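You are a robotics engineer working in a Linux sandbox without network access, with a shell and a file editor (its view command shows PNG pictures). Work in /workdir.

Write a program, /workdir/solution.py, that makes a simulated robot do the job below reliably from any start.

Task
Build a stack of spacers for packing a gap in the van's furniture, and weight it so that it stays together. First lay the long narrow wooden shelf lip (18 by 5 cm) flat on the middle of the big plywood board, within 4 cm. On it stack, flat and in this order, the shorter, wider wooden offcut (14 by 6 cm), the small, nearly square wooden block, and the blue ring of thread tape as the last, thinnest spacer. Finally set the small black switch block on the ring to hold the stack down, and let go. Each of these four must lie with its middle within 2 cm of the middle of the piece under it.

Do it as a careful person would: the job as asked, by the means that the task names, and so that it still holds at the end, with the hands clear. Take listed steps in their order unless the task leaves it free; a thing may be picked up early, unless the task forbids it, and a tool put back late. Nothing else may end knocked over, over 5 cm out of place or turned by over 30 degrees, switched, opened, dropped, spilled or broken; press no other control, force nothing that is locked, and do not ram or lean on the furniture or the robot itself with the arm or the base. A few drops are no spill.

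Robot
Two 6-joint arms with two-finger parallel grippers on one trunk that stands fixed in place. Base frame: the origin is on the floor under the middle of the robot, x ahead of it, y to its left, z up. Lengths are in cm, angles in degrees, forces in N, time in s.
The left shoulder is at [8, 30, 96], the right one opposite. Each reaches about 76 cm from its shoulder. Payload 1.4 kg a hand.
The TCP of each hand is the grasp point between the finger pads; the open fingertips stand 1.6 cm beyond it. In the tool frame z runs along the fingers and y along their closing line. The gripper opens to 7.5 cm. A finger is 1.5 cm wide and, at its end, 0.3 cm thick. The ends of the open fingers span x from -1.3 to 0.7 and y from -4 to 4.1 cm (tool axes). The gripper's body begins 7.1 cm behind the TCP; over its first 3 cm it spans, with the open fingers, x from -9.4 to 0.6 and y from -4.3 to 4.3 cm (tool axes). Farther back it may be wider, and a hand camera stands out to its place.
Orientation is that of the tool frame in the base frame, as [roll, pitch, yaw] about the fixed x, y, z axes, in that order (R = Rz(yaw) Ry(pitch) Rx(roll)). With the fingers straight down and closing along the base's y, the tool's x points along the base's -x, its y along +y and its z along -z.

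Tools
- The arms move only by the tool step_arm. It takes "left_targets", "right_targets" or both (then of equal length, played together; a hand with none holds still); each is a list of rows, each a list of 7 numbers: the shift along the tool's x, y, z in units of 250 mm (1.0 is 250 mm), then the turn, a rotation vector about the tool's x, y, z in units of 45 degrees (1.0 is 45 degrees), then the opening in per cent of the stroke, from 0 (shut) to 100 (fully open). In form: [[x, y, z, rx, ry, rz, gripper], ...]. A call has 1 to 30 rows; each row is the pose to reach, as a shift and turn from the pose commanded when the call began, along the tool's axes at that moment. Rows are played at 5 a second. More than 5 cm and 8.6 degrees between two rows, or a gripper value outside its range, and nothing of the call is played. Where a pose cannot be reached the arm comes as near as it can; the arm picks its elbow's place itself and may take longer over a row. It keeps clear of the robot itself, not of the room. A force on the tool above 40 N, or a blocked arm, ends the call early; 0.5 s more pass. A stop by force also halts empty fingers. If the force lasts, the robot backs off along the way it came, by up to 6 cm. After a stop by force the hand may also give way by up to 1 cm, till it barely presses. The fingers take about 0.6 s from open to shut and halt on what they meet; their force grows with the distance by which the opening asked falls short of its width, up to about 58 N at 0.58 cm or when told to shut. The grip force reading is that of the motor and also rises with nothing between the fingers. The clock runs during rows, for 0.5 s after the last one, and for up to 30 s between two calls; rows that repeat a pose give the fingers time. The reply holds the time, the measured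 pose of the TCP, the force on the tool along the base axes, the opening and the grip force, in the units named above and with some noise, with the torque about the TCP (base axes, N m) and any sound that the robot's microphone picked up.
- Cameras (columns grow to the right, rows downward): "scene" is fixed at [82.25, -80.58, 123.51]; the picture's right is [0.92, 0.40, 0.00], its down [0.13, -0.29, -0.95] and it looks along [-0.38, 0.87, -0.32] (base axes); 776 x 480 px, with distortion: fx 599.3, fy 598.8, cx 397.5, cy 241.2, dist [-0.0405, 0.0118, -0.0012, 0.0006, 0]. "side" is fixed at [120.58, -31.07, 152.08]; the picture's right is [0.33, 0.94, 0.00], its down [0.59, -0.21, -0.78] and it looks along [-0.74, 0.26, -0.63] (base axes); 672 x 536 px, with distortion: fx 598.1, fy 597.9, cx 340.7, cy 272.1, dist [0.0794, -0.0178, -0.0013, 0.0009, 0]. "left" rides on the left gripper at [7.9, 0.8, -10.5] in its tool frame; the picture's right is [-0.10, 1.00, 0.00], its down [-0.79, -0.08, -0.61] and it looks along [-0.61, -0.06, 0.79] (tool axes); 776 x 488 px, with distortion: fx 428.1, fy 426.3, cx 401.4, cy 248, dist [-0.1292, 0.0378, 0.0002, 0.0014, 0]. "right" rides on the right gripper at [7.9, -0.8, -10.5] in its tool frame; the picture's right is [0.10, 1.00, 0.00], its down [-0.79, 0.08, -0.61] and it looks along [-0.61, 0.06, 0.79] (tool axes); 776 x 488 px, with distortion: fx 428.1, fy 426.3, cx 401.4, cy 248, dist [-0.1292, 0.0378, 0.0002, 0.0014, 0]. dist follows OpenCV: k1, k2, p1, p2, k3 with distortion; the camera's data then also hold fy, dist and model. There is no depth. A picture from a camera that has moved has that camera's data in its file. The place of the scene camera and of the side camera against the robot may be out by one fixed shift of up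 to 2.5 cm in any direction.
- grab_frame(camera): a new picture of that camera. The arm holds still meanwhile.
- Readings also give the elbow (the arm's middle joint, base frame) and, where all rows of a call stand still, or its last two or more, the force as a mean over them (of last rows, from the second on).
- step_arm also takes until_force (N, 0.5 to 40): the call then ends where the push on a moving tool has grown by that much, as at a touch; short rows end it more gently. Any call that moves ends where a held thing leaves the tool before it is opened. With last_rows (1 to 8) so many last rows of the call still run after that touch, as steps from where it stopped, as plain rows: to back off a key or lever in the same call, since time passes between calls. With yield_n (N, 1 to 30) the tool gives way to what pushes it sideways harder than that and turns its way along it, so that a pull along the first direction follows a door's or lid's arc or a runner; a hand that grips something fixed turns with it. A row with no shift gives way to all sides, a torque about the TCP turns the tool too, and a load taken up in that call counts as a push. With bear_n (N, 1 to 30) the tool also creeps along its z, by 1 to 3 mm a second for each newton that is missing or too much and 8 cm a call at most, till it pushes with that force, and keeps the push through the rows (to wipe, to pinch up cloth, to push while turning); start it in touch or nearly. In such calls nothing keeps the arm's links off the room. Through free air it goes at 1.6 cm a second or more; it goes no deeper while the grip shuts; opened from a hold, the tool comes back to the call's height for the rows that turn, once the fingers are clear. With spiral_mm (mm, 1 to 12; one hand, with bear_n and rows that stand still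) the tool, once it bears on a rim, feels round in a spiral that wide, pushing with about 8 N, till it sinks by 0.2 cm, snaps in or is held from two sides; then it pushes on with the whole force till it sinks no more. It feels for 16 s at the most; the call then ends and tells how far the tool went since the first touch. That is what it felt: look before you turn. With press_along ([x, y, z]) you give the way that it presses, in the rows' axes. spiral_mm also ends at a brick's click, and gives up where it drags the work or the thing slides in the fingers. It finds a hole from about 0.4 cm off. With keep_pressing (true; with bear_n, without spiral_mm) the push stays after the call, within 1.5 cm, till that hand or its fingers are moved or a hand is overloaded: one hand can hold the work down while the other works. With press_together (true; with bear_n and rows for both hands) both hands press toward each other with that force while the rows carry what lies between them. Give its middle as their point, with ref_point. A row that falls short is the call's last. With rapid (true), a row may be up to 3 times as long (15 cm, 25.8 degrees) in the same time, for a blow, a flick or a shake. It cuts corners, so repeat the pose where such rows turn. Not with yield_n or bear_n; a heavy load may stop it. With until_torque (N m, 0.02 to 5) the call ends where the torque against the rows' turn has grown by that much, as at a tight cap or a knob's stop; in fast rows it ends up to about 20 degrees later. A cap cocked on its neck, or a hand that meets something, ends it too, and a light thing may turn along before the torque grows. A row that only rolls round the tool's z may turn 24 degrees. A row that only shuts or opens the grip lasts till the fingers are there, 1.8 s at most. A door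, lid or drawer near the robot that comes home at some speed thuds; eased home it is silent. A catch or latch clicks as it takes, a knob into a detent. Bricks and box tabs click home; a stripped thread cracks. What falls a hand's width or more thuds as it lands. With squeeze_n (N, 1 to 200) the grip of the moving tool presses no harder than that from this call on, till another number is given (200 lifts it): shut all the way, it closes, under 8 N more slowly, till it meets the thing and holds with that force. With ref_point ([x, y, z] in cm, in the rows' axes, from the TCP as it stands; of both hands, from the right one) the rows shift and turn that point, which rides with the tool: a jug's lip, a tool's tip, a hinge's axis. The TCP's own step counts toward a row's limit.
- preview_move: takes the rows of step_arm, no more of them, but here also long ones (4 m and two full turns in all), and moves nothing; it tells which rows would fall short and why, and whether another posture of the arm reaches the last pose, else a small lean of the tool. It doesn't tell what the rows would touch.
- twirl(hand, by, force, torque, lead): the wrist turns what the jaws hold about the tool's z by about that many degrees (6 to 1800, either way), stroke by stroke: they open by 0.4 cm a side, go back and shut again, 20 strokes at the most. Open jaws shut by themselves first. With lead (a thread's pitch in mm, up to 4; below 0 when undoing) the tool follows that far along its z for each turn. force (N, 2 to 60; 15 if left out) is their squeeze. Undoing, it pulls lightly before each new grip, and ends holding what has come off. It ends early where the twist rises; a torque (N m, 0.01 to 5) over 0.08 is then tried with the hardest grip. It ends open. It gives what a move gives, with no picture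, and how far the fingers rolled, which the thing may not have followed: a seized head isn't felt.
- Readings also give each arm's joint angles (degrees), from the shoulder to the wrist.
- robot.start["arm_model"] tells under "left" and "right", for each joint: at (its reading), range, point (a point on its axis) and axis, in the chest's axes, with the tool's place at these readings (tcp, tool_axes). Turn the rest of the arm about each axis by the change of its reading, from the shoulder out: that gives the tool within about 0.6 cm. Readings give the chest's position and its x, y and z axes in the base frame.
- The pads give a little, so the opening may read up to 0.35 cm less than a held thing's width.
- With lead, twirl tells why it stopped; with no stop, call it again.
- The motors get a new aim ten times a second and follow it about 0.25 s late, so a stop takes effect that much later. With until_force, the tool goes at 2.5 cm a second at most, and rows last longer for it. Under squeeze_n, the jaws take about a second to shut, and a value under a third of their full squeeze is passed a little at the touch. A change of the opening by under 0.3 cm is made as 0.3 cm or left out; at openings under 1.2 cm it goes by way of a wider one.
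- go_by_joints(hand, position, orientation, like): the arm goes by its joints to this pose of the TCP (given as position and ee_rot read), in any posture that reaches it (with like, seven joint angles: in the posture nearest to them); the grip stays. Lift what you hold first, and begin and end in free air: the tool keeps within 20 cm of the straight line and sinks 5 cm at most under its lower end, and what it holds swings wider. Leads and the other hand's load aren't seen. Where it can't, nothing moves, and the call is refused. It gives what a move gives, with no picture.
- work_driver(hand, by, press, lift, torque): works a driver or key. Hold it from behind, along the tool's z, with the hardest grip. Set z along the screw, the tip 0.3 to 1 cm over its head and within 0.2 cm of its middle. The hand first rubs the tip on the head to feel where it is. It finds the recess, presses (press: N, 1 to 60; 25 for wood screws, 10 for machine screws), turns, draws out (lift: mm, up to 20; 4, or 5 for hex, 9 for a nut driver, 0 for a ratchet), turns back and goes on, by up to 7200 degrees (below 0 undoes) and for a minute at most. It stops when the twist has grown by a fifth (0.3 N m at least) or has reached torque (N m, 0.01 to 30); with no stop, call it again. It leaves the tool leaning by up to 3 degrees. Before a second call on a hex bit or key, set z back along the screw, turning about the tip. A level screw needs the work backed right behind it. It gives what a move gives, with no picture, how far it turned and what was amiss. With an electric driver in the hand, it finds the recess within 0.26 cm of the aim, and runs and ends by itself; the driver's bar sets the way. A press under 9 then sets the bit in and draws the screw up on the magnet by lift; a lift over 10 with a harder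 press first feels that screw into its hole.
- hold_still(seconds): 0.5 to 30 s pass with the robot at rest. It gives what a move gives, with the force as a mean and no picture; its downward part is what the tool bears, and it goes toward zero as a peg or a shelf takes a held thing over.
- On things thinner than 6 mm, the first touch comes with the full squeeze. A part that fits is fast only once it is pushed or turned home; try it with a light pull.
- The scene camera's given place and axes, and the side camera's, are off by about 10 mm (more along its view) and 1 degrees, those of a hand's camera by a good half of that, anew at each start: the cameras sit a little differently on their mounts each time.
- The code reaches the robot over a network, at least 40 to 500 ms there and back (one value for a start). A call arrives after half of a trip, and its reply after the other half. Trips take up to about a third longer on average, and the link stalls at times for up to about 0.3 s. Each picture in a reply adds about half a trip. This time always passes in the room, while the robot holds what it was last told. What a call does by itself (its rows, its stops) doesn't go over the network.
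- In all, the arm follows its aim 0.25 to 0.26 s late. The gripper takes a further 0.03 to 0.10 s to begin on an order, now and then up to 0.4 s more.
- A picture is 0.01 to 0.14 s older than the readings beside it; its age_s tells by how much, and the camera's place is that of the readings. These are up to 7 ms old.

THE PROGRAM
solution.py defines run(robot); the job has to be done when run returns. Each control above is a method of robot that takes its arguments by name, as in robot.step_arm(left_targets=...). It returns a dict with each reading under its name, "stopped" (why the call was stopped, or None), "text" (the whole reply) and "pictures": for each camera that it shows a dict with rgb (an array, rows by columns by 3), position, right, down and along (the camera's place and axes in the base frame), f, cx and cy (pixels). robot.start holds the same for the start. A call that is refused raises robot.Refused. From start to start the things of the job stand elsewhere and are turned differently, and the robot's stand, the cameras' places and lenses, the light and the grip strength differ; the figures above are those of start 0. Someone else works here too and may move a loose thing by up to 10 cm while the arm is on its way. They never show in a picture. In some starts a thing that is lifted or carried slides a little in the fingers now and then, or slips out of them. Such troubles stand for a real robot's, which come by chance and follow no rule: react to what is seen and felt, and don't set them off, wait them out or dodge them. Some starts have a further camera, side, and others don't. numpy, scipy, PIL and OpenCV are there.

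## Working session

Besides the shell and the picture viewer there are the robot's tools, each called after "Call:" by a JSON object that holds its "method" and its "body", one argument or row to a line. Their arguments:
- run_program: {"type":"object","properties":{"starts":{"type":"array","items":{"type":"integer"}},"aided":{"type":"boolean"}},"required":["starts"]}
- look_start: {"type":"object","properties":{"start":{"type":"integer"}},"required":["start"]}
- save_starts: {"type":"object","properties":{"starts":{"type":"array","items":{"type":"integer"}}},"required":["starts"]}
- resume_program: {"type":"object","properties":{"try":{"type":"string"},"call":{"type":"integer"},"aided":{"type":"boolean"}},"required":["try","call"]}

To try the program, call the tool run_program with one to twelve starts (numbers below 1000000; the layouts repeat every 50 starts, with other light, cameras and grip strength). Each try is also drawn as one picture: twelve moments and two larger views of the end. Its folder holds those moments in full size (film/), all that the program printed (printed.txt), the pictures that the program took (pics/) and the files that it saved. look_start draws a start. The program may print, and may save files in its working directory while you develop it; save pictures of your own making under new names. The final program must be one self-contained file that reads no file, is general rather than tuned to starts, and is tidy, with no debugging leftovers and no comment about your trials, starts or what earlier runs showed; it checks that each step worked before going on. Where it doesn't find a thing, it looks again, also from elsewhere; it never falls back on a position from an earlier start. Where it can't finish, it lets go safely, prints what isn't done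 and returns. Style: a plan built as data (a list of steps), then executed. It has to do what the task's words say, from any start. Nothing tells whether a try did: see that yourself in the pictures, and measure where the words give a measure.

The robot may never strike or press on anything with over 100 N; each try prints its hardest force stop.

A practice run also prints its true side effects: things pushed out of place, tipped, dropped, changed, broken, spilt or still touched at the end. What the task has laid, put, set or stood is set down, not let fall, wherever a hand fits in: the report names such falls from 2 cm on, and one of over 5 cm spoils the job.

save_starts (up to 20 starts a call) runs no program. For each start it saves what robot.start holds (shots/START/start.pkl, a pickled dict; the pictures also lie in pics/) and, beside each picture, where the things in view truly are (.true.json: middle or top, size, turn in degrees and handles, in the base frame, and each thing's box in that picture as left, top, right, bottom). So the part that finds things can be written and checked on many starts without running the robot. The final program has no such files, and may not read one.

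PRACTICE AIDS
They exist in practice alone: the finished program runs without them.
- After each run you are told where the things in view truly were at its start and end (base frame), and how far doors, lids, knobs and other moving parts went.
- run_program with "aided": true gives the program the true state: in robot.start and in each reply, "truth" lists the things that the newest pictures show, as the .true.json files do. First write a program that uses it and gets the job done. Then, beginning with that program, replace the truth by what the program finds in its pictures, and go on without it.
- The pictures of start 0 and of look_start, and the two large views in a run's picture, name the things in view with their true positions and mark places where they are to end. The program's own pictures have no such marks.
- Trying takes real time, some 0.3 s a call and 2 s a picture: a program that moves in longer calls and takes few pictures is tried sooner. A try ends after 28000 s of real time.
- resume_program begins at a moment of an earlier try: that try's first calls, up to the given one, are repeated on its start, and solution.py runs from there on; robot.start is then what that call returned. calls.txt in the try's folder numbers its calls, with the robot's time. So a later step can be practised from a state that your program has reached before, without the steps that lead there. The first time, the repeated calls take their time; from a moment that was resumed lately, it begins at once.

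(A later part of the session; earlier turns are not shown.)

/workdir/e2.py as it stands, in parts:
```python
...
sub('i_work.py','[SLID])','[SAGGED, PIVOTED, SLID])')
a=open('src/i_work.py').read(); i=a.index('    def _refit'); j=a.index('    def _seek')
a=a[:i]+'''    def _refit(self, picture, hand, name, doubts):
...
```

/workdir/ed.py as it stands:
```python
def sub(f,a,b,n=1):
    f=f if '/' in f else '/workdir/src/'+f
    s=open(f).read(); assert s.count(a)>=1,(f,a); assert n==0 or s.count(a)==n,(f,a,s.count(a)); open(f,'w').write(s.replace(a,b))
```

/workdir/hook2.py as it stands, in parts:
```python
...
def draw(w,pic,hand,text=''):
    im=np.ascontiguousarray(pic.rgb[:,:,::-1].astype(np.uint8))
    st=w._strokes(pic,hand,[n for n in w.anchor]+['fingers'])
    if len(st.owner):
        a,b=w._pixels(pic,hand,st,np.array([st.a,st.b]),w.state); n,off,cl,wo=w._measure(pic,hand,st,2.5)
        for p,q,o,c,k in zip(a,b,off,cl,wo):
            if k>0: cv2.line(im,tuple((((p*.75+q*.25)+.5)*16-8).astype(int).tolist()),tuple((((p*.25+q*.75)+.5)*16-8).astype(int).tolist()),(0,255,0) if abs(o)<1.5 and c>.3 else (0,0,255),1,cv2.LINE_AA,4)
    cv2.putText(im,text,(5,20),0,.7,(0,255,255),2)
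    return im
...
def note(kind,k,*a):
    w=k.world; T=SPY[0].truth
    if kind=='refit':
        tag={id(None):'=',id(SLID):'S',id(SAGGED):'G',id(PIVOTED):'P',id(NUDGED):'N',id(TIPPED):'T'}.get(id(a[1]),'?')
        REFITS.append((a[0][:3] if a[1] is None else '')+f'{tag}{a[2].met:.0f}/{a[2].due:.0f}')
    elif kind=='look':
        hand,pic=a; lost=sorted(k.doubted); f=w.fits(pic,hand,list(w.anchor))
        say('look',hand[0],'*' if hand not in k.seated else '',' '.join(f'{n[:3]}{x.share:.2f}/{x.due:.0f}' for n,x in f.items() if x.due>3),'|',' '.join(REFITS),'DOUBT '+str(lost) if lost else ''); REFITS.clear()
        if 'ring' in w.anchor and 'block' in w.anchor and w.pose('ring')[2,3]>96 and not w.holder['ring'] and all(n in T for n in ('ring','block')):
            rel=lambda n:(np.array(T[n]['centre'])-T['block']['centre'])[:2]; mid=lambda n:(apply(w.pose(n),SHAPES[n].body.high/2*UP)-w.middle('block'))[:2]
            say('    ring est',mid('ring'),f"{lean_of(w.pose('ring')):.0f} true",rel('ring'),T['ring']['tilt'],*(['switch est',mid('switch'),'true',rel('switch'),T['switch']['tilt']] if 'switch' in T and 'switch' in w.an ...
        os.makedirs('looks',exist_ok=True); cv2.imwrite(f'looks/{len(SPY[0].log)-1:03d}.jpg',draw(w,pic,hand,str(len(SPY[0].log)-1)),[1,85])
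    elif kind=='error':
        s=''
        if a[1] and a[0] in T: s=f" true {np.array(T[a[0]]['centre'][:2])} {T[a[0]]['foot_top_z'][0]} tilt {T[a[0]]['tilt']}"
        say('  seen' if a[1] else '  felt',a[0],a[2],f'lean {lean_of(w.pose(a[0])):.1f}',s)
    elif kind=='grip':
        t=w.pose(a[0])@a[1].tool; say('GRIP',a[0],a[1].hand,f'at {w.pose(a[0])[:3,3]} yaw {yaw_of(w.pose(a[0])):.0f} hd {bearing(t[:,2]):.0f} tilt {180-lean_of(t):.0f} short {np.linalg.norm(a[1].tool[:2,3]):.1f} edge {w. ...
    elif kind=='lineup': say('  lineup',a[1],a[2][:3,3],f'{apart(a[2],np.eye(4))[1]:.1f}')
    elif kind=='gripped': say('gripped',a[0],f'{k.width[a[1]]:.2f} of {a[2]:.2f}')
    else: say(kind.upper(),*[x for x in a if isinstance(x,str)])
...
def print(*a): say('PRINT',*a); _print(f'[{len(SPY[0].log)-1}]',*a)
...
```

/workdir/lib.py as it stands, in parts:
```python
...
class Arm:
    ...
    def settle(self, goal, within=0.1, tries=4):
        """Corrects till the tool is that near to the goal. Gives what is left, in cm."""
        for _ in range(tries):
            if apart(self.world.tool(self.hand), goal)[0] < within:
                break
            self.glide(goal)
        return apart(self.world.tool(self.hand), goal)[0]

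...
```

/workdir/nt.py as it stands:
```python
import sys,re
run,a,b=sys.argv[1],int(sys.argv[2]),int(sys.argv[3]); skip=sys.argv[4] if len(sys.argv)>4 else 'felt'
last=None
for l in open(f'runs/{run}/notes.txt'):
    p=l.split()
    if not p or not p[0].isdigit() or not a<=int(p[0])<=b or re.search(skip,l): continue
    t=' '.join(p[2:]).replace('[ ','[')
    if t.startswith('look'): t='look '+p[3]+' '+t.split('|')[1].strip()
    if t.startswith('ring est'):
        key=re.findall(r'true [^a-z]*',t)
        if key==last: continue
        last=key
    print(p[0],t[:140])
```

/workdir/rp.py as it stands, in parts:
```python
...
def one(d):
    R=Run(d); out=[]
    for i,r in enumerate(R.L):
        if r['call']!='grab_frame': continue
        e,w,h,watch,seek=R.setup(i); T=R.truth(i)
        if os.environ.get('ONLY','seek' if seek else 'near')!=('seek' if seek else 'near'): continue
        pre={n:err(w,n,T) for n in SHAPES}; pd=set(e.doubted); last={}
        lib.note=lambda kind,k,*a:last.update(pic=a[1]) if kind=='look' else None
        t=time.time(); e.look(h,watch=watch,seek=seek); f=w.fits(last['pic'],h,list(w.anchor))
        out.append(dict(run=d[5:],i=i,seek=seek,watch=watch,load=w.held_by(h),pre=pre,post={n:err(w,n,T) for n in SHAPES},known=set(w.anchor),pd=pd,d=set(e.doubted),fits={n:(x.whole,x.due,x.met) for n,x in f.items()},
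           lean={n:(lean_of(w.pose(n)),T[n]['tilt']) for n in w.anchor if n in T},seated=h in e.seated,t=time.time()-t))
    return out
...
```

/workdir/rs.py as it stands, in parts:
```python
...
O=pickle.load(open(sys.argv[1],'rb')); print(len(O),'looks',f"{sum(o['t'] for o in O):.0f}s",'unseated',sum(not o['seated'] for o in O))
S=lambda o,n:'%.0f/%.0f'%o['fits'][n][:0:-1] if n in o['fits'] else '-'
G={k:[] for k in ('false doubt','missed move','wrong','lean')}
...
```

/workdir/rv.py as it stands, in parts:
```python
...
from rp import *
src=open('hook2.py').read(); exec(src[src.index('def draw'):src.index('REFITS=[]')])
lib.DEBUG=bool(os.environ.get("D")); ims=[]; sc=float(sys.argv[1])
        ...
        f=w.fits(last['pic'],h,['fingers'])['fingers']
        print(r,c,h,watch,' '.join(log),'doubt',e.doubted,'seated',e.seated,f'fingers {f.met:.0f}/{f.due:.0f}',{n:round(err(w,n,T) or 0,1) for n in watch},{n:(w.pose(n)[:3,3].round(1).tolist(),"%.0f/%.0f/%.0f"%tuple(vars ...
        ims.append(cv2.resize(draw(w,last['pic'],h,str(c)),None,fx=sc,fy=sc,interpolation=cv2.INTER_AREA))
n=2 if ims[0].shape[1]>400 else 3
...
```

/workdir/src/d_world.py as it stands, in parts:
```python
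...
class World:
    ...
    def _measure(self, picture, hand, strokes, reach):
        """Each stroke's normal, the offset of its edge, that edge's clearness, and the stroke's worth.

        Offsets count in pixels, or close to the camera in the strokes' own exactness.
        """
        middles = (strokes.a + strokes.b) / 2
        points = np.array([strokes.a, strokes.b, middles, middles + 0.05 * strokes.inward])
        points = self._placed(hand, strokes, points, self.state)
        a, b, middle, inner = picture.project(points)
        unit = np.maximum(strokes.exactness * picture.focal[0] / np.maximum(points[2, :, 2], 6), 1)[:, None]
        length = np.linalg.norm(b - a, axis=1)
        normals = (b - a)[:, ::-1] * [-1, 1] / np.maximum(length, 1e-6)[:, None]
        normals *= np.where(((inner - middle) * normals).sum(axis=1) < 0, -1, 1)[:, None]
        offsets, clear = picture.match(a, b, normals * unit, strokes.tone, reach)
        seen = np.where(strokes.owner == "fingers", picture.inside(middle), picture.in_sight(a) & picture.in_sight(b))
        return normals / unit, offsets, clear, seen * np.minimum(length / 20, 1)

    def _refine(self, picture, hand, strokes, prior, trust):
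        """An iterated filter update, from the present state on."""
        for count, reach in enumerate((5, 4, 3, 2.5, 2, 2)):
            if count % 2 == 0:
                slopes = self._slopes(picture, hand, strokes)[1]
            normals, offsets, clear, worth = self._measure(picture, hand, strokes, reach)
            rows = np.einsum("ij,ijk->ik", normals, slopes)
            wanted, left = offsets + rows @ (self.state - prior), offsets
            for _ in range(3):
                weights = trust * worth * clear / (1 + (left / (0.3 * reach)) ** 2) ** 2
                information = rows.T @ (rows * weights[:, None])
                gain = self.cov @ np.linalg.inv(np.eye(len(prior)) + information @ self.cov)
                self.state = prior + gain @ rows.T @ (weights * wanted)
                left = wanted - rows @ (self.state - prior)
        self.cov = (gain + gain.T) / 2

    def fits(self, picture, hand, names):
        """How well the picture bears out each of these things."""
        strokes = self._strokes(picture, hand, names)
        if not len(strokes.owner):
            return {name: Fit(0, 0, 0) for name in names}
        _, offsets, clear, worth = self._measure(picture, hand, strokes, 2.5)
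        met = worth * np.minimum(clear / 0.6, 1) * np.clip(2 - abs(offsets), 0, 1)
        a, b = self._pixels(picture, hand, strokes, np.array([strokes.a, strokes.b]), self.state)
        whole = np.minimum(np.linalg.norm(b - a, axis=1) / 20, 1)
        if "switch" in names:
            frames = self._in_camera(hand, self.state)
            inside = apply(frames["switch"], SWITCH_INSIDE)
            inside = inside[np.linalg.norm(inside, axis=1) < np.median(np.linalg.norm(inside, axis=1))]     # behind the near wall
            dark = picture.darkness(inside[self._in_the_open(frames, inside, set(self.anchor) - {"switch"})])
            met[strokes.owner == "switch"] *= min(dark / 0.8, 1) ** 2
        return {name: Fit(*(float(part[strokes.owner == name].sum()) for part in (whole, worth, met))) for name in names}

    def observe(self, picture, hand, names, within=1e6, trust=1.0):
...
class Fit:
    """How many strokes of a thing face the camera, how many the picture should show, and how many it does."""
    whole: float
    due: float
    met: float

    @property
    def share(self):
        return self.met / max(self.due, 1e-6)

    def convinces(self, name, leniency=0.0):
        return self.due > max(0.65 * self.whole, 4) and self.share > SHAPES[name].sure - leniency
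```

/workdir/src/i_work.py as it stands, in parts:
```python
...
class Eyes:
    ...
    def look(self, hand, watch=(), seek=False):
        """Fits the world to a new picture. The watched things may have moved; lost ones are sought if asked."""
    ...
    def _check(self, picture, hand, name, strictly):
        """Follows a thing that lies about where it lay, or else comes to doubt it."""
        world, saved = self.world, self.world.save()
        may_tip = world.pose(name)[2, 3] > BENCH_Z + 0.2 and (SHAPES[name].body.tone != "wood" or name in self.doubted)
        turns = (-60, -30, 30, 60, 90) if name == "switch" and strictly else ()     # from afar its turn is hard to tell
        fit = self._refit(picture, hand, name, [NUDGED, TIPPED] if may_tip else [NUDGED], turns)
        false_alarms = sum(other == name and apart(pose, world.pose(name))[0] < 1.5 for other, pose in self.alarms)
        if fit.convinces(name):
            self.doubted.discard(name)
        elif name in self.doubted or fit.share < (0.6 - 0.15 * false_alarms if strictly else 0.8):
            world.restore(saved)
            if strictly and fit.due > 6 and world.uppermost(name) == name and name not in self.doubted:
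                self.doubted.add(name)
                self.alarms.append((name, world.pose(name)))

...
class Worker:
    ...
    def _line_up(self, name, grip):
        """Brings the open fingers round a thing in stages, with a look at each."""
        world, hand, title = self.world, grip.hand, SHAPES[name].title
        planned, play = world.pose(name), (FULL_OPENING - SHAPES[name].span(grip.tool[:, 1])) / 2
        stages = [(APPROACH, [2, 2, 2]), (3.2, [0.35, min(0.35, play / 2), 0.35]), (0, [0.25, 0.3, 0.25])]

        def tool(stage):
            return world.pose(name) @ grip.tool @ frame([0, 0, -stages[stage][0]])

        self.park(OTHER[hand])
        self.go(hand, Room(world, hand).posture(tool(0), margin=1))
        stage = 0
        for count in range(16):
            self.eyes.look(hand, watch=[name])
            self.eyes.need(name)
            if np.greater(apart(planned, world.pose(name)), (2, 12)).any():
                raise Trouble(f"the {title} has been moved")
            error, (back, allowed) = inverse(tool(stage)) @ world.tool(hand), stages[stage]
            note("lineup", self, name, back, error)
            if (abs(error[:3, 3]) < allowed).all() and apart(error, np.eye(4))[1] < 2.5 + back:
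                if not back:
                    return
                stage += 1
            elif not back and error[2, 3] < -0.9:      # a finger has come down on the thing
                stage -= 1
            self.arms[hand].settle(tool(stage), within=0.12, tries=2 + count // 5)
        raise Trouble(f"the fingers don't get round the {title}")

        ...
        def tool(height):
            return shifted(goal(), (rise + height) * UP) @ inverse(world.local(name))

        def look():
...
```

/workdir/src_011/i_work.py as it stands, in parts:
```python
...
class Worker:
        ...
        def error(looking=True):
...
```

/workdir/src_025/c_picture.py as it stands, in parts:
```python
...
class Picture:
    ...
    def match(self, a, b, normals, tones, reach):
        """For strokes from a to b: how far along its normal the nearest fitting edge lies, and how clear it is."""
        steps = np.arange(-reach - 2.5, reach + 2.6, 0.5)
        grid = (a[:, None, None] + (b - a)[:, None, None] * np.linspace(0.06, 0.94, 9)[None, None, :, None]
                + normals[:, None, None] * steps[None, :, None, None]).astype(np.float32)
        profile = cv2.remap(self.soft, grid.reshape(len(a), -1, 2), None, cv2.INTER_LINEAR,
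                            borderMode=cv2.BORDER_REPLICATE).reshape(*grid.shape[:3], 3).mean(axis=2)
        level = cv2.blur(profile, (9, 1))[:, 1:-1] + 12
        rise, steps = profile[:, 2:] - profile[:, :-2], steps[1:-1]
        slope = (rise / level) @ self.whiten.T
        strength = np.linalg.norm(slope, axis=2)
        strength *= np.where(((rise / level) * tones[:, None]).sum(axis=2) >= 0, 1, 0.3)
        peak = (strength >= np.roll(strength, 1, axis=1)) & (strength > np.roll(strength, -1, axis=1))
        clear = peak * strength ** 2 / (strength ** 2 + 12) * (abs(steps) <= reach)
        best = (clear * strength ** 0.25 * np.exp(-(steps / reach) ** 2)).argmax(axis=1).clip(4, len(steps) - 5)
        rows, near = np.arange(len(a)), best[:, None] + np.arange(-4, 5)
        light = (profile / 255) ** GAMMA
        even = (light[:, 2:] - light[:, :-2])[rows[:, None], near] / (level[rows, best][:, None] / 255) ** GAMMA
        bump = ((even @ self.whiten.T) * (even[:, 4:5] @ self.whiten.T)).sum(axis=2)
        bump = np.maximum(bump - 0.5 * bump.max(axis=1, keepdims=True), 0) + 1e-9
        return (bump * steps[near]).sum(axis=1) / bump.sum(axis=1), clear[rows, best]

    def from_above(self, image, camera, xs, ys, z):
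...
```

```bash
cd /workdir; cp -r src src_026pre; cat > /tmp/e.py <<'E'
from ed import sub
sub('src/c_picture.py','''        """For strokes from a to b: how far along its normal the nearest fitting edge lies, and how clear it is."""
        steps = np.arange(-reach - 2.5, reach + 2.6, 0.5)
''','''        """For strokes from a to b: the nearest fitting edge's offset along the normal, how clear
        that edge is, and how far it stands out from the grain beside it."""
        steps = np.arange(-9, 9.1, 0.5)
''')
sub('src/c_picture.py','''        strength = np.linalg.norm(slope, axis=2)
        strength *= np.where''','''        strength = np.linalg.norm(slope, axis=2)
        grain = 12 * (normals ** 2).sum(axis=1) + 8 * np.percentile(strength, 30, axis=1) ** 2
        strength *= np.where''')
sub('src/c_picture.py','''        return (bump * steps[near]).sum(axis=1) / bump.sum(axis=1), clear[rows, best]
''','''        power = (strength * (clear > 0))[rows, best] ** 2
        return (bump * steps[near]).sum(axis=1) / bump.sum(axis=1), clear[rows, best], power / (power + grain)
''')
sub('src/d_world.py','''        """Each stroke's normal, the offset of its edge, that edge's clearness, and the stroke's worth.
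''','''        """Each stroke's normal, what the picture matches with it, and the stroke's worth.
''')
sub('src/d_world.py','''        offsets, clear = picture.match(a, b, normals * unit, strokes.tone, reach)
        seen =''','''        seen =''')
sub('src/d_world.py','''        return normals / unit, offsets, clear, seen * np.minimum(length / 20, 1)
''','''        return normals / unit, *picture.match(a, b, normals * unit, strokes.tone, reach), seen * np.minimum(length / 20, 1)
''')
sub('src/d_world.py','normals, offsets, clear, worth = self._measure','normals, offsets, clear, _, worth = self._measure')
sub('src/d_world.py','Fit(0, 0, 0)','Fit(0, 0, 0, 0)')
sub('src/d_world.py','''        _, offsets, clear, worth = self._measure(picture, hand, strokes, 2.5)
        met = worth * np.minimum(clear / 0.6, 1) * np.clip(2 - abs(offsets), 0, 1)
''','''        _, offsets, clear, stark, worth = self._measure(picture, hand, strokes, 2.5)
        near = worth * np.clip(2 - abs(offsets), 0, 1)
''')
sub('src/d_world.py','''            met[strokes.owner == "switch"] *= min(dark / 0.8, 1) ** 2
        return {name: Fit(*(float(part[strokes.owner == name].sum()) for part in (whole, worth, met))) for name in names}
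''','''            near[strokes.owner == "switch"] *= min(dark / 0.8, 1) ** 2
        counts = whole, worth, near * np.minimum(clear / 0.6, 1), near * np.clip(stark / 0.3 - 1, 0, 1)
        return {name: Fit(*(float(count[strokes.owner == name].sum()) for count in counts)) for name in names}
''')
sub('src/d_world.py','''    """How many strokes of a thing face the camera, how many the picture should show, and how many it does."""
    whole: float
    due: float
    met: float
''','''    """Counts of a thing's strokes."""
    whole: float     # those that face the camera
    due: float       # those that the picture should show
    met: float       # those that it does show
    stark: float     # those that can't be the wood's grain
''')
sub('src/i_work.py','''        if fit.convinces(name):
            self.doubted.discard(name)
        elif name in self.doubted or fit.share < (0.6 - 0.15 * false_alarms if strictly else 0.8):
''','''        there = fit.stark > (0.5 - 0.15 * false_alarms) * fit.due
        if there and fit.convinces(name):
            self.doubted.discard(name)
        elif name in self.doubted or not (there if strictly else fit.share > 0.8):
''')
sub('hook2.py','n,off,cl,wo=w._measure','n,off,cl,_,wo=w._measure')
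sub('hook2.py',"f'{n[:3]}{x.share:.2f}/{x.due:.0f}'","f'{n[:3]}{x.share:.2f},{x.stark/x.due:.2f}/{x.due:.0f}'")
sub('rp.py','(x.whole,x.due,x.met)','(x.whole,x.due,x.met,x.stark)')
sub('rs.py',"'%.0f/%.0f'%o['fits'][n][:0:-1]","'%.0f,%.0f/%.0f'%o['fits'][n][:0:-1]")
sub('rv.py','"%.0f/%.0f/%.0f"','"%.0f/%.0f/%.0f/%.0f"')
E
python3 /tmp/e.py 2>&1 || PYTHONPATH=. python3 /tmp/e.py; ./build.sh; OMP_NUM_THREADS=1 python3 rv.py 0.5 025_start31:67,70 | cut -c1-250
```

```text
Traceback (most recent call last):
  File "/tmp/e.py", line 55, in <module>
    sub('hook2.py','n,off,cl,wo=w._measure','n,off,cl,_,wo=w._measure')
    ~~~^^^^^^^^^^^^^^^^^^^^^^^^^^^^^^^^^^^^^^^^^^^^^^^^^^^^^^^^^^^^^^^^
  File "/workdir/ed.py", line 3, in sub
    s=open(f).read(); assert s.count(a)>=1,(f,a); assert n==0 or s.count(a)==n,(f,a,s.count(a)); open(f,'w').write(s.replace(a,b))
      ~~~~^^^
FileNotFoundError: [Errno 2] No such file or directory: '/workdir/src/hook2.py'
025_start31 67 right ['offcut'] off=26/38 offN28/38 doubt {'offcut'} seated {'right', 'left'} fingers 25/26 {'offcut': 6.4} {}Traceback (most recent call last):
  File "/tmp/e.py", line 2, in <module>
    sub('src/c_picture.py','''        """For strokes from a to b: how far along its normal the nearest fitting edge lies, and how clear it is."""
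    ~~~^^^^^^^^^^^^^^^^^^^^^^^^^^^^^^^^^^^^^^^^^^^^^^^^^^^^^^^^^^^^^^^^^^^^^^^^^^^^^^^^^^^^^^^^^^^^^^^^^^^^^^^^^^^^^^^^^^^^^^^^^^^^^^^^^^^^^^^^^^
            steps = np.arange(-reach - 2.5, reach + 2.6, 0.5)
            ^^^^^^^^^^^^^^^^^^^^^^^^^^^^^^^^^^^^^^^^^^^^^^^^^
    ...<2 lines>...
            steps = np.arange(-9, 9.1, 0.5)
            ^^^^^^^^^^^^^^^^^^^^^^^^^^^^^^^
    ''')
    ^^^^
  File "/workdir/ed.py", line 3, in sub
    s=open(f).read(); assert s.count(a)>=1,(f,a); assert n==0 or s.count(a)==n,(f,a,s.count(a)); open(f,'w').write(s.replace(a,b))
                             ^^^^^^^^^^^^^
AssertionError: ('src/c_picture.py', '        """For strokes from a to b: how far along its normal the nearest fitting edge lies, and how clear it is."""\n        steps = np.arange(-reach - 2.5, reach + 2.6, 0.5)\n')
Traceback (most recent call last):
  File "/workdir/rv.py", line 16, in <module>
    ims.append(cv2.resize(draw(w,last['pic'],h,str(c)),None,fx=sc,fy=sc,interpolation=cv2.INTER_AREA))
                          ~~~~^^^^^^^^^^^^^^^^^^^^^^^^
  File "<string>", line 5, in draw
ValueError: too many values to unpack (expected 4)
```

```bash
cd /workdir; cat ed.py; sed -i "s/n,off,cl,wo=w._measure/n,off,cl,_,wo=w._measure/; s|f'{n\[:3\]}{x.share:.2f}/{x.due:.0f}'|f'{n[:3]}{x.share:.2f},{x.stark/x.due:.2f}/{x.due:.0f}'|" hook2.py; sed -i 's/(x.whole,x.due,x.met)/(x.whole,x.due,x.met,x.stark)/' rp.py; sed -i "s|'%.0f/%.0f'%o\['fits'\]|'%.0f,%.0f/%.0f'%o['fits']|" rs.py; sed -i 's|"%.0f/%.0f/%.0f"|"%.0f/%.0f/%.0f/%.0f"|' rv.py; grep -c stark hook2.py rp.py; diff -r src src_026pre | grep -c '^<'; OMP_NUM_THREADS=1 python3 rv.py 0.5 025_start31:67,70 | cut -c1-250; OMP_NUM_THREADS=1 timeout 560 python3 rp.py r2.pkl 022 025; python3 rs.py r2.pkl | cut -c1-900
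```

```text
def sub(f,a,b,n=1):
    f=f if '/' in f else '/workdir/src/'+f
    s=open(f).read(); assert s.count(a)>=1,(f,a); assert n==0 or s.count(a)==n,(f,a,s.count(a)); open(f,'w').write(s.replace(a,b))
hook2.py:1
rp.py:1
23
025_start31 67 right ['offcut'] off=26/38 offN28/38 doubt {'offcut'} seated {'left', 'right'} fingers 25/26 {'offcut': 6.4} {}
025_start31 70 right ['offcut'] off=32/47 offN28/39 doubt {'offcut'} seated {'left', 'right'} fingers 26/26 {'offcut': 6.4} {}
1057 looks 615s unseated 120
false doubt 4 | 22.17:83 boa 13,18/30, 22.20:69 boa 4,11/38, 22.22:107 off 12,13/14, 22.26:128 off 2,46/80
missed move 0 | 
wrong 9 | 22.19:9 off 2.3 21,22/22, 22.20:9 lip 4.9 26,27/28, 22.26:9 boa 1.7 38,42/42, 22.26:9 off 1.9 20,20/20, 22.26:14 lip 1.6 22,23/23, 25.20:9 lip 4.8 26,28/28, 25.26:9 boa 1.8 37,42/42, 25.26:9 off 2.0 20,20/20, 25.26:9 blo 1.6 18,18/18
lean 11 | 22.19:185 swi 10v0, 22.19:188 swi 13v0, 22.19:191 swi 12v0, 22.19:196 swi 14v1, 22.19:200 swi 1v12, 22.19:202 swi 0v12, 22.19:204 swi 1v12, 22.23:197 rin 0v6, 22.23:199 rin 0v6, 22.26:234 swi 0v6, 25.32:111 lip 1v6
board watched [0.61 0.83 0.93 0.98] held  found 18
lip watched [0.81 0.86 0.93 0.96] held [0.77 0.82 0.94 0.97] found 31
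offcut watched [0.85 0.92 0.98 0.99] held [0.92 0.95 0.98 0.99] found 15
block watched [0.8  0.86 0.9  0.93] held [0.81 0.85 0.9  0.93] found 21
ring watched [0.81 0.85 0.93 0.97] held [0.86 0.89 0.95 0.99] found 16
switch watched [0.71 0.82 0.93 0.98] held [0.76 0.78 0.91 0.99] found 16
```

```bash
cd /workdir; python3 nt.py 025_start31 64 125 | cut -c1-150 | head -50; grep -h lineup runs/025*/notes.txt runs/022*/notes.txt | wc -l; grep -h GRIP runs/025*/notes.txt runs/022*/notes.txt | wc -l; python3 - <<'E'
import glob,collections
c=collections.Counter()
for f in glob.glob('runs/02[1235]*/notes.txt'):
    n=None
    for l in open(f):
        if ' GRIP ' in l: n=0
        elif ' lineup ' in l: n+=1
        elif ' gripped ' in l: c[n]+=1
print(sorted(c.items()))
E
```

```text
67 look r off=27/38 N28/38
67 lineup 7.5 [0.2 0.18 0.37] 0.9
70 look r off=33/47 N28/39
70 lineup 3.2 [-0.19 0.03 -0.05] 0.3
73 look r off=48/62 N44/55
73 lineup 0 [-1.62 -0.03 -0.33] 2.9
76 look r off=49/62 N48/55
76 lineup 0 [-1.65 -0.02 -0.33] 3.2
79 look r off=46/62 N49/56
79 lineup 0 [-0.92 0.5 -1.08] 3.6
82 look r off=29/44 N25/42
82 lineup 3.2 [0.88 0.01 0.24] 1.7
86 look r off=32/45 N26/42
86 lineup 3.2 [0.3 -0.15 0.03] 0.7
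90 look r off=45/62 N44/60
90 lineup 0 [-1.64 0.07 -0.13] 3.4
94 look r off=41/62 N45/62
94 lineup 0 [-1.73 -0.08 -0.12] 3.9
98 look r off=43/62 N46/62
98 lineup 0 [-1.75 -0.04 -0.11] 3.9
102 look r off=43/62 N46/62
102 lineup 0 [-1.84 -0.08 -0.02] 4.1
107 look r off=41/62 N45/62
107 lineup 0 [-1.74 -0.1 -0.16] 4.1
112 look r off=40/62 N42/62
112 lineup 0 [-2.03 -0.18 0.15] 4.5
117 look r off=43/62 N41/62
117 lineup 0 [-1.98 -0.08 0.22] 4.1
122 look r off=43/61 N44/60
122 lineup 0 [-1.44 -0.08 -0.28] 3.0
317
96
[(0, 40), (3, 107), (4, 18), (5, 8), (6, 2), (8, 1)]
```

```bash
cd /workdir; python3 - <<'E'
import glob,re,numpy as np
o=[]
for f in sorted(glob.glob('runs/02[1235]*/notes.txt')):
    for l in open(f):
        m=re.search(r'lineup (\S+) \[(.*)\] (\S+)',l)
        if m and float(m[1])<5:
            e=np.array(m[2].split(),float)
            if np.linalg.norm(e)>0.6 and '025_start31' not in f: o.append(f"{f[6:-10]}:{l.split()[0]} b{m[1]} {e.round(1).tolist()}")
print(len(o)); print('\n'.join(o))
E
```

```text
5
22_start24:235 b0 [0.5, -0.2, 0.4]
23_start20:174 b3.2 [-0.8, -0.2, 0.2]
25_start26:113 b3.2 [-0.6, -0.4, -0.0]
25_start26:116 b3.2 [-0.6, -0.3, -0.1]
25_start29:140 b0 [-0.8, -0.0, -0.0]
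```

```bash
cd /workdir; python3 - <<'E'
from ed import sub
sub('i_work.py','''        for count in range(16):
            self.eyes.look(hand, watch=[name])''','''        for count in range(12):
            self.eyes.look(hand, watch=[name])''')
sub('i_work.py','''            elif not back and error[2, 3] < -0.9:      # a finger has come down on the thing
                stage -= 1
            self.arms[hand].settle(tool(stage), within=0.12, tries=2 + count // 5)
        raise Trouble''','''            if self.arms[hand].settle(tool(stage), within=0.12, tries=2 + count // 5) > 1.2:
                break      # a finger has come down on something
        self.eyes.doubted.add(name)
        raise Trouble''')
E
./mk.sh
```

```text
(no output)
```

Call:
{"method": "run_program", "body": {
  "starts": [20,32,35,36,37,38,39,7],
  "aided": true
}}

```text
start 20: the program ran to its end; ended at 445 s after 227 calls; force stops 0; side effects: none; picture: runs/027_start20/film.png
truly, at the start (base frame, cm): shelf lip middle [63.8, 29.1, 90.9], turned -76.0 degrees; plywood offcut middle [65.7, -1.8, 90.9], turned 42.0 degrees; bamboo offcut middle [60.0, -28.2, 90.9], turned 180.0 degrees; mounting block middle [53.0, -12.0, 90.9], turned 90.0 degrees; thread tape middle [53.0, 0.0, 90.8], turned 90.0 degrees; switch block middle [53.0, 12.0, 91.5], turned 90.0 degrees; first pronged nut middle [53.0, -12.0, 92.5], slid to 0.0 (shut 0.0, open 0.8); strip fuse middle [77.0, 37.0, 90.6], turned -93.0 degrees; relays drawer middle [68.5, -9.3, 74.8], slid to 0.0 (shut 0.0, open 36.8); wire connector middle [77.0, -12.0, 90.8], turned -60.0 degrees; pliers drawer middle [68.8, -57.8, 76.5], slid to 0.0 (shut 0.0, open 36.8); strip fuse middle [81.0, 37.0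, 90.6], turned -93.0 degrees; insulating tape middle [77.0, 9.0, 90.9], turned -90.0 degrees; wire connector middle [80.0, -16.0, 90.8], turned -100.0 degrees; main bench second door middle [51.9, 39.2, 48.4], turned to 0.0 degrees (shut 0.0, open 105.0); test probe middle [81.5, 24.5, 90.5], turned 180.0 degrees
truly, at the end (base frame, cm): shelf lip middle [64.3, -1.5, 92.7], turned -52.0 degrees; plywood offcut middle [65.7, -1.8, 90.9], turned 42.0 degrees; bamboo offcut middle [63.7, -1.5, 94.6], turned -142.0 degrees; mounting block middle [63.3, -1.5, 96.5], turned 117.0 degrees; thread tape middle [63.8, -1.2, 99.2], turned 93.0 degrees; switch block middle [63.2, -2.2, 101.5], turned 61.0 degrees; strip fuse middle [77.0, 37.0, 90.6], turned -93.0 degrees; first pronged nut middle [63.3, -1.5, 98.1], slid to 0.0 (shut 0.0, open 0.8)
truly, parts that move: first pronged nut slides from 0 (shut) to 8 (open) mm: 0 at the start, 0 to 0 on the way, 0 at the end; relays drawer slides from 0 (shut) to 368 (open) mm: 0 at the start, 0 to 0 on the way, 0 at the end; pliers drawer slides from 0 (shut) to 368 (open) mm: 0 at the start, 0 to 0 on the way, 0 at the end; main bench second door turns from 0 (shut) to 105 (open) degrees: 0 at the start, 0 to 0 on the way, 0 at the end; boxes drawer slides from 0 (shut) to 368 (open) mm: 0 at the start, 0 to 0 on the way, 0 at the end
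[19] Trouble: the shelf lip has been moved

start 32: the program ran to its end; ended at 494 s after 240 calls; force stops 0; side effects: none; picture: runs/027_start32/film.png
truly, at the start (base frame, cm): shelf lip middle [50.9, 23.0, 90.9], turned 72.0 degrees; plywood offcut middle [60.7, -6.8, 90.9], turned 42.0 degrees; bamboo offcut middle [50.0, -33.9, 90.9], turned 180.0 degrees; mounting block middle [48.0, -17.0, 90.9], turned 90.0 degrees; thread tape middle [48.0, -5.0, 90.8], turned 90.0 degrees; switch block middle [48.0, 7.0, 91.5], turned 90.0 degrees; first pronged nut middle [48.0, -17.0, 92.5], slid to 0.0 (shut 0.0, open 0.8); relays drawer middle [63.5, -14.3, 74.8], slid to 0.0 (shut 0.0, open 36.8); strip fuse middle [72.0, 32.0, 90.6], turned -93.0 degrees; main bench second door middle [46.9, 34.2, 48.4], turned to 0.0 degrees (shut 0.0, open 105.0); wire connector middle [72.0, -17.0, 90.8], turned -60.0 degrees
truly, at the end (base frame, cm): shelf lip middle [61.3, -6.6, 92.7], turned -57.0 degrees; plywood offcut middle [60.7, -6.8, 90.9], turned 42.0 degrees; bamboo offcut middle [61.5, -6.6, 94.6], turned -157.0 degrees; mounting block middle [61.7, -6.6, 96.5], turned 113.0 degrees; thread tape middle [62.0, -5.9, 99.2], turned 81.0 degrees; switch block middle [62.0, -7.0, 101.5], turned 112.0 degrees; strip fuse middle [72.0, 32.0, 90.6], turned -93.0 degrees; first pronged nut middle [61.7, -6.6, 98.1], slid to 0.0 (shut 0.0, open 0.8); strip fuse middle [76.0, 32.0, 90.6], turned -93.0 degrees; wire connector middle [72.0, -17.0, 90.8], turned -60.0 degrees; wire connector middle [75.0, -21.0, 90.8], turned -100.0 degrees; battery lead middle [71.5, 60.1, 90.9], turned -90.0 degrees
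truly, parts that move: first pronged nut slides from 0 (shut) to 8 (open) mm: 0 at the start, 0 to 0 on the way, 0 at the end; relays drawer slides from 0 (shut) to 368 (open) mm: 0 at the start, 0 to 0 on the way, 0 at the end; main bench second door turns from 0 (shut) to 105 (open) degrees: 0 at the start, 0 to 0 on the way, 0 at the end
[38] Trouble: the shelf lip has been moved

start 35: the program ran to its end; ended at 317 s after 183 calls; force stops 0; side effects: none; picture: runs/027_start35/film.png
truly, at the start (base frame, cm): shelf lip middle [53.2, 24.3, 90.9], turned -35.0 degrees; plywood offcut middle [65.7, -6.8, 90.9], turned 42.0 degrees; bamboo offcut middle [59.1, -40.6, 90.9], turned 180.0 degrees; mounting block middle [53.0, -17.0, 90.9], turned 90.0 degrees; thread tape middle [53.0, -5.0, 90.8], turned 90.0 degrees; switch block middle [53.0, 7.0, 91.5], turned 90.0 degrees; first pronged nut middle [53.0, -17.0, 92.5], slid to 0.0 (shut 0.0, open 0.8); relays drawer middle [68.5, -14.3, 74.8], slid to 0.0 (shut 0.0, open 36.8); strip fuse middle [77.0, 32.0, 90.6], turned -93.0 degrees; wire connector middle [77.0, -17.0, 90.8], turned -60.0 degrees; strip fuse middle [81.0, 32.0, 90.6], turned -93.0 degrees; wire connector middle [80.0, -21.0, 90.8], turned -100.0 degrees; main bench second door middle [51.9, 34.2, 48.4], turned to 0.0 degrees (shut 0.0, open 105.0); test probe middle [81.5, 19.5, 90.5], turned 180.0 degrees
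truly, at the end (base frame, cm): shelf lip middle [63.9, -6.2, 92.7], turned -33.0 degrees; plywood offcut middle [65.7, -6.8, 90.9], turned 42.0 degrees; bamboo offcut middle [63.5, -6.2, 94.6], turned -134.0 degrees; mounting block middle [63.0, -6.2, 96.5], turned 113.0 degrees; thread tape middle [63.4, -5.3, 99.2], turned 84.0 degrees; switch block middle [63.3, -6.3, 101.5], turned 112.0 degrees; first pronged nut middle [63.0, -6.2, 98.1], slid to 0.0 (shut 0.0, open 0.8); strip fuse middle [77.0, 32.0, 90.6], turned -93.0 degrees
truly, parts that move: first pronged nut slides from 0 (shut) to 8 (open) mm: 0 at the start, 0 to 0 on the way, 0 at the end; relays drawer slides from 0 (shut) to 368 (open) mm: 0 at the start, 0 to 0 on the way, 0 at the end; main bench second door turns from 0 (shut) to 105 (open) degrees: 0 at the start, 0 to 0 on the way, 0 at the end; pliers drawer slides from 0 (shut) to 368 (open) mm: 0 at the start, 0 to 0 on the way, 0 at the end

start 36: the program ran to its end; ended at 451 s after 241 calls; force stops 0; side effects: none; picture: runs/027_start36/film.png
truly, at the start (base frame, cm): shelf lip middle [54.6, 32.8, 90.9], turned -2.0 degrees; plywood offcut middle [65.7, 3.2, 90.9], turned 42.0 degrees; bamboo offcut middle [56.6, -28.1, 90.9], turned 180.0 degrees; mounting block middle [53.0, -7.0, 90.9], turned 90.0 degrees; thread tape middle [53.0, 5.0, 90.8], turned 90.0 degrees; switch block middle [53.0, 17.0, 91.5], turned 90.0 degrees; first pronged nut middle [53.0, -7.0, 92.5], slid to 0.0 (shut 0.0, open 0.8); pliers drawer middle [68.8, -52.8, 76.5], slid to 0.0 (shut 0.0, open 36.8); relays drawer middle [68.5, -4.3, 74.8], slid to 0.0 (shut 0.0, open 36.8); wire connector middle [77.0, -7.0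, 90.8], turned -60.0 degrees; wire connector middle [80.0, -11.0, 90.8], turned -100.0 degrees
truly, at the end (base frame, cm): shelf lip middle [64.3, 3.4, 92.7], turned -49.0 degrees; plywood offcut middle [65.7, 3.2, 90.9], turned 42.0 degrees; bamboo offcut middle [63.9, 3.4, 94.6], turned -138.0 degrees; mounting block middle [63.4, 3.4, 96.5], turned 66.0 degrees; thread tape middle [63.9, 4.0, 99.2], turned 95.0 degrees; switch block middle [63.3, 2.7, 101.5], turned 65.0 degrees; first pronged nut middle [63.4, 3.4, 98.1], slid to 0.0 (shut 0.0, open 0.8); strip fuse middle [77.0, 42.0, 90.6], turned -93.0 degrees
truly, parts that move: first pronged nut slides from 0 (shut) to 8 (open) mm: 0 at the start, 0 to 0 on the way, 0 at the end; pliers drawer slides from 0 (shut) to 368 (open) mm: 0 at the start, 0 to 0 on the way, 0 at the end; relays drawer slides from 0 (shut) to 368 (open) mm: 0 at the start, 0 to 0 on the way, 0 at the end; boxes drawer slides from 0 (shut) to 368 (open) mm: 0 at the start, 0 to 0 on the way, 0 at the end
[30] Trouble: the left arm was stopped: stopped in row 12 (left hand): the held thing left the tool; the commanded pose is now the measured one
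[31] Trouble: the shelf lip has slipped out of the fingers
[119] Trouble: the fingers don't get round the small block
[137] Trouble: the fingers don't get round the small block

start 37: the program ran to its end; ended at 365 s after 198 calls; force stops 0; side effects: none; picture: runs/027_start37/film.png
truly, at the start (base frame, cm): shelf lip middle [59.1, 33.3, 90.9], turned -141.0 degrees; plywood offcut middle [60.7, 3.2, 90.9], turned 42.0 degrees; bamboo offcut middle [51.5, -26.1, 90.9], turned 180.0 degrees; mounting block middle [48.0, -7.0, 90.9], turned 90.0 degrees; thread tape middle [48.0, 5.0, 90.8], turned 90.0 degrees; switch block middle [48.0, 17.0, 91.5], turned 90.0 degrees; first pronged nut middle [48.0, -7.0, 92.5], slid to 0.0 (shut 0.0, open 0.8); pliers drawer middle [63.8, -52.8, 76.5], slid to 0.0 (shut 0.0, open 36.8); strip fuse middle [72.0, 42.0, 90.6], turned -93.0 degrees; relays drawer middle [63.5, -4.3, 74.8], slid to 0.0 (shut 0.0, open 36.8); insulating tape middle [72.0, 14.0, 90.9], turned -90.0 degrees
truly, at the end (base frame, cm): shelf lip middle [60.3, 3.3, 92.7], turned 154.0 degrees; plywood offcut middle [60.8, 3.2, 90.9], turned 42.0 degrees; bamboo offcut middle [60.6, 2.9, 94.6], turned -172.0 degrees; mounting block middle [60.7, 3.3, 96.5], turned 32.0 degrees; thread tape middle [61.1, 3.9, 99.2], turned 92.0 degrees; switch block middle [60.6, 2.6, 101.5], turned 64.0 degrees; strip fuse middle [72.0, 42.0, 90.6], turned -93.0 degrees; first pronged nut middle [60.7, 3.3, 98.1], slid to 0.0 (shut 0.0, open 0.8); strip fuse middle [76.0, 42.0, 90.6], turned -93.0 degrees; pliers drawer middle [63.8, -52.8, 76.5], slid to 0.0 (shut 0.0, open 36.8); puck light middle [73.0, -55.0, 90.8], turned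 -90.0 degrees; insulating tape middle [72.0, 14.0, 90.9], turned -90.0 degrees; test probe middle [76.5, 29.5, 90.5], turned 180.0 degrees
truly, parts that move: first pronged nut slides from 0 (shut) to 8 (open) mm: 0 at the start, 0 to 0 on the way, 0 at the end; pliers drawer slides from 0 (shut) to 368 (open) mm: 0 at the start, 0 to 0 on the way, 0 at the end; relays drawer slides from 0 (shut) to 368 (open) mm: 0 at the start, 0 to 0 on the way, 0 at the end

start 38: the program ran to its end; ended at 531 s after 256 calls; force stops 0; side effects: none; picture: runs/027_start38/film.png
truly, at the start (base frame, cm): shelf lip middle [56.0, 34.1, 90.9], turned -64.0 degrees; plywood offcut middle [60.7, 3.2, 90.9], turned 42.0 degrees; bamboo offcut middle [58.8, -30.1, 90.9], turned 180.0 degrees; mounting block middle [48.0, -7.0, 90.9], turned 90.0 degrees; thread tape middle [48.0, 5.0, 90.8], turned 90.0 degrees; switch block middle [48.0, 17.0, 91.5], turned 90.0 degrees; first pronged nut middle [48.0, -7.0, 92.5], slid to 0.0 (shut 0.0, open 0.8); pliers drawer middle [63.8, -52.8, 76.5], slid to 0.0 (shut 0.0, open 36.8); strip fuse middle [72.0, 42.0, 90.6], turned -93.0 degrees; relays drawer middle [63.5, -4.3, 74.8], slid to 0.0 (shut 0.0, open 36.8); insulating tape middle [72.0, 14.0, 90.9], turned -90.0 degrees
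truly, at the end (base frame, cm): shelf lip middle [60.5, 3.5, 92.7], turned -14.0 degrees; plywood offcut middle [60.7, 3.2, 90.9], turned 42.0 degrees; bamboo offcut middle [60.5, 3.7, 94.6], turned -160.0 degrees; mounting block middle [60.7, 4.0, 96.5], turned 32.0 degrees; thread tape middle [60.8, 4.4, 99.2], turned 94.0 degrees; switch block middle [60.8, 3.1, 101.5], turned 64.0 degrees; strip fuse middle [72.0, 42.0, 90.6], turned -93.0 degrees; first pronged nut middle [60.7, 4.0, 98.1], slid to 0.0 (shut 0.0, open 0.8); strip fuse middle [76.0, 42.0, 90.6], turned -93.0 degrees; pliers drawer middle [63.8, -52.8, 76.5], slid to 0.0 (shut 0.0, open 36.8); puck light middle [73.0, -55.0, 90.8], turned -90.0 degrees; test probe middle [76.5, 29.5, 90.5], turned 180.0 degrees; insulating tape middle [72.0, 14.0, 90.9], turned -90.0 degrees
truly, parts that move: first pronged nut slides from 0 (shut) to 8 (open) mm: 0 at the start, 0 to 0 on the way, 0 at the end; pliers drawer slides from 0 (shut) to 368 (open) mm: 0 at the start, 0 to 0 on the way, 0 at the end; relays drawer slides from 0 (shut) to 368 (open) mm: 0 at the start, 0 to 0 on the way, 0 at the end
[67] Trouble: the right arm was stopped: stopped in row 6 (right hand): the held thing left the tool; the commanded pose is now the measured one
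[68] Trouble: the offcut has slipped out of the fingers
[148] Trouble: the left arm was stopped: stopped in row 9 (left hand): the held thing left the tool; the commanded pose is now the measured one
[149] Trouble: the small block has slipped out of the fingers

start 39: the program ran to its end; ended at 355 s after 186 calls; force stops 0; side effects: none; picture: runs/027_start39/film.png
truly, at the start (base frame, cm): shelf lip middle [52.8, 27.6, 90.9], turned -2.0 degrees; plywood offcut middle [55.7, -6.8, 90.9], turned 42.0 degrees; bamboo offcut middle [44.7, -37.5, 90.9], turned 180.0 degrees; mounting block middle [43.0, -17.0, 90.9], turned 90.0 degrees; thread tape middle [43.0, -5.0, 90.8], turned 90.0 degrees; switch block middle [43.0, 7.0, 91.5], turned 90.0 degrees; first pronged nut middle [43.0, -17.0, 92.5], slid to 0.0 (shut 0.0, open 0.8); relays drawer middle [58.5, -14.3, 74.8], slid to 0.0 (shut 0.0, open 36.8); strip fuse middle [67.0, 32.0, 90.6], turned -93.0 degrees; wire connector middle [67.0, -17.0, 90.8], turned -60.0 degrees; wire connector middle [70.0, -21.0, 90.8], turned -100.0 degrees; strip fuse middle [71.0, 32.0, 90.6], turned -93.0 degrees; main bench second door middle [41.9, 34.2, 48.4], turned to 0.0 degrees (shut 0.0, open 105.0); test probe middle [71.5, 19.5, 90.5], turned 180.0 degrees; cable lug middle [75.0, 29.9, 90.7], turned -75.0 degrees; insulating tape middle [67.0, 4.0, 90.9], turned -90.0 degrees
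truly, at the end (base frame, cm): shelf lip middle [56.1, -6.6, 92.7], turned -60.0 degrees; plywood offcut middle [55.7, -6.8, 90.9], turned 42.0 degrees; bamboo offcut middle [56.3, -6.5, 94.6], turned -155.0 degrees; mounting block middle [56.6, -6.4, 96.5], turned 25.0 degrees; thread tape middle [56.8, -5.5, 99.2], turned 83.0 degrees; switch block middle [56.4, -7.0, 101.5], turned 26.0 degrees; strip fuse middle [67.0, 32.0, 90.6], turned -93.0 degrees; first pronged nut middle [56.6, -6.4, 98.1], slid to 0.0 (shut 0.0, open 0.8); strip fuse middle [71.0, 32.0, 90.6], turned -93.0 degrees; wire connector middle [67.0, -17.0, 90.8], turned -60.0 degrees; wire connector middle [70.0, -21.0, 90.8], turned -100.0 degrees; battery lead middle [66.5, 60.1, 90.9], turned -90.0 degrees; cable lug middle [75.0, 29.9, 90.7], turned -75.0 degrees; test probe middle [71.5, 19.5, 90.5], turned 180.0 degrees; relays drawer middle [58.5, -14.3, 74.8], slid to 0.0 (shut 0.0, open 36.8); battery lead middle [70.5, 60.1, 90.9], turned -90.0 degrees
truly, parts that move: first pronged nut slides from 0 (shut) to 8 (open) mm: 0 at the start, 0 to 0 on the way, 0 at the end; relays drawer slides from 0 (shut) to 368 (open) mm: 0 at the start, 0 to 0 on the way, 0 at the end; main bench second door turns from 0 (shut) to 105 (open) degrees: 0 at the start, 0 to 0 on the way, 0 at the end; pliers drawer slides from 0 (shut) to 368 (open) mm: 0 at the start, 0 to 0 on the way, 0 at the end

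start 7: the program ran to its end; ended at 468 s after 239 calls; force stops 0; side effects: none; picture: runs/027_start7/film.png
truly, at the start (base frame, cm): shelf lip middle [64.3, 31.8, 90.9], turned 76.0 degrees; plywood offcut middle [65.7, -1.8, 90.9], turned 42.0 degrees; bamboo offcut middle [62.7, -28.6, 90.9], turned 180.0 degrees; mounting block middle [53.0, -12.0, 90.9], turned 90.0 degrees; thread tape middle [53.0, 0.0, 90.8], turned 90.0 degrees; switch block middle [53.0, 12.0, 91.5], turned 90.0 degrees; first pronged nut middle [53.0, -12.0, 92.5], slid to 0.0 (shut 0.0, open 0.8); strip fuse middle [77.0, 37.0, 90.6], turned -93.0 degrees; relays drawer middle [68.5, -9.3, 74.8], slid to 0.0 (shut 0.0, open 36.8); wire connector middle [77.0, -12.0, 90.8], turned -60.0 degrees; pliers drawer middle [68.8, -57.8, 76.5], slid to 0.0 (shut 0.0, open 36.8); strip fuse middle [81.0, 37.0, 90.6], turned -93.0 degrees; insulating tape middle [77.0, 9.0, 90.9], turned -90.0 degrees; wire connector middle [80.0, -16.0, 90.8], turned -100.0 degrees; main bench second door middle [51.9, 39.2, 48.4], turned to 0.0 degrees (shut 0.0, open 105.0); test probe middle [81.5, 24.5, 90.5], turned 180.0 degrees
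truly, at the end (base frame, cm): shelf lip middle [64.2, -1.7, 92.7], turned -41.0 degrees; plywood offcut middle [65.7, -1.8, 90.9], turned 42.0 degrees; bamboo offcut middle [63.7, -1.7, 94.6], turned -177.0 degrees; mounting block middle [63.3, -1.7, 96.5], turned 117.0 degrees; thread tape middle [63.6, -0.8, 99.2], turned 82.0 degrees; switch block middle [63.4, -2.0, 101.5], turned 115.0 degrees; strip fuse middle [77.0, 37.0, 90.6], turned -93.0 degrees; first pronged nut middle [63.3, -1.7, 98.1], slid to 0.0 (shut 0.0, open 0.8)
truly, parts that move: first pronged nut slides from 0 (shut) to 8 (open) mm: 0 at the start, 0 to 0 on the way, 0 at the end; relays drawer slides from 0 (shut) to 368 (open) mm: 0 at the start, 0 to 0 on the way, 0 at the end; pliers drawer slides from 0 (shut) to 368 (open) mm: 0 at the start, 0 to 0 on the way, 0 at the end; main bench second door turns from 0 (shut) to 105 (open) degrees: 0 at the start, 0 to 0 on the way, 0 at the end
[90] Trouble: the offcut is no longer where it was
[134] Trouble: the fingers don't get round the small block
```

```bash
cd /workdir; python3 nt.py 027_start36 108 160 | cut -c1-170; echo; python3 nt.py 027_start7 78 156 felt | cut -c1-170
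```

```text
109 look r off=34/35 lip=38/38
109 GRIP block left at [52.93 -7.03 90. ] yaw 90 hd -0 tilt 52 short 0.7 edge 47.1
114 look l blo=30/37 N33/37
114 lineup 7.5 [-0.24 -0.34 0.12] 0.8
117 look l blo=37/47 N42/47
117 lineup 3.2 [-0.34 -0.04 -0.14] 0.6
119 PRINT Trouble: the fingers don't get round the small block
123 look l blo=11/11 DOUBT ['block']
129 look r blo=20/20
129 GRIP block right at [52.99 -7.05 90. ] yaw 90 hd -0 tilt 58 short 0.8 edge 47.1
132 look r blo=35/37
132 lineup 7.5 [0.17 0.05 0.06] 0.5
135 look r blo=46/47
135 lineup 3.2 [-0.28 0.13 0.04] 0.5
137 PRINT Trouble: the fingers don't get round the small block
145 look l blo=11/11 DOUBT ['block']
151 look r blo=20/20
151 GRIP block left at [53.01 -7.03 90. ] yaw 90 hd -0 tilt 52 short 0.7 edge 47.1
156 look l blo=33/37 N33/37
156 lineup 7.5 [-0.22 -0.02 0.05] 0.5
159 look l blo=42/46 N42/46
159 lineup 3.2 [-0.07 -0.07 -0.14] 0.2

79 look l lip=23/23 boa=43/44
79 seen lip [0.07 -0.13 0.08] lean 0.4 true [64.2 -1.7] 91.8 tilt 0
79 RELEASE lip left
83 look l lip=30/32 boa=49/53
83 GRIP offcut right at [62.71 -28.34 89.99] yaw -0 hd -0 tilt 46 short 4.0 edge 46.2
88 look r off=29/32 N30/32
88 lineup 7.5 [-0.07 0.29 0.07] 0.8
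90 look r off=14/36 N13/29 DOUBT ['offcut']
90 PRINT Trouble: the offcut is no longer where it was
96 look l off=4/21 N9/21
96 GRIP offcut right at [57.87 -34.04 90. ] yaw -1 hd -1 tilt 55 short 0.7 edge 46.2
101 look r off=35/37
101 lineup 7.5 [-0.14 -0.35 0.17] 0.4
103 look r off=44/45
103 lineup 3.2 [0.02 -0.08 -0.04] 0.3
105 look r off=34/34
105 lineup 0 [-0.07 0.01 0.01] 0.3
107 gripped offcut 5.94 of 5.97
110 look r off=35/35
114 look r off=35/35 lip=53/55
114 seen offcut [-0.03 -0.16 1.8 ] lean 0.7 true [63.6 -1.8] 95.4 tilt 1
117 look r off=35/35 lip=47/49
117 seen offcut [0.01 -0.17 0.75] lean 0.2 true [63.6 -1.8] 94.4 tilt 0
119 look r off=34/35 lip=41/42
119 seen offcut [0.12 -0.1 0.02] lean 0.4 true [63.7 -1.7] 93.7 tilt 0
119 RELEASE offcut right
123 look r off=44/44 lip=31/34 N32/35
123 GRIP block right at [52.88 -11.76 90. ] yaw 90 hd -0 tilt 55 short 0.7 edge 46.2
126 look r blo=31/34 N31/34
126 lineup 7.5 [-0.03 0.41 -0.19] 0.3
129 look r blo=41/44 N40/44
129 lineup 3.2 [-0.29 0.17 0.08] 0.4
132 look r blo=35/43 N41/43
132 lineup 3.2 [-0.12 -0.01 0.05] 0.5
134 PRINT Trouble: the fingers don't get round the small block
140 look l blo=9/10 DOUBT ['block']
145 look r blo=14/18 N18/18
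145 GRIP block right at [52.92 -11.78 90. ] yaw 90 hd -0 tilt 55 short 0.7 edge 46.2
148 look r blo=32/35
148 lineup 7.5 [-0.04 -0.14 -0.03] 0.3
151 look r blo=40/43
151 lineup 3.2 [-0.02 -0.01 0.08] 0.1
154 look r blo=29/30
154 lineup 0 [0.1 0.07 0.07] 0.2
156 gripped block 6.92 of 6.98
```

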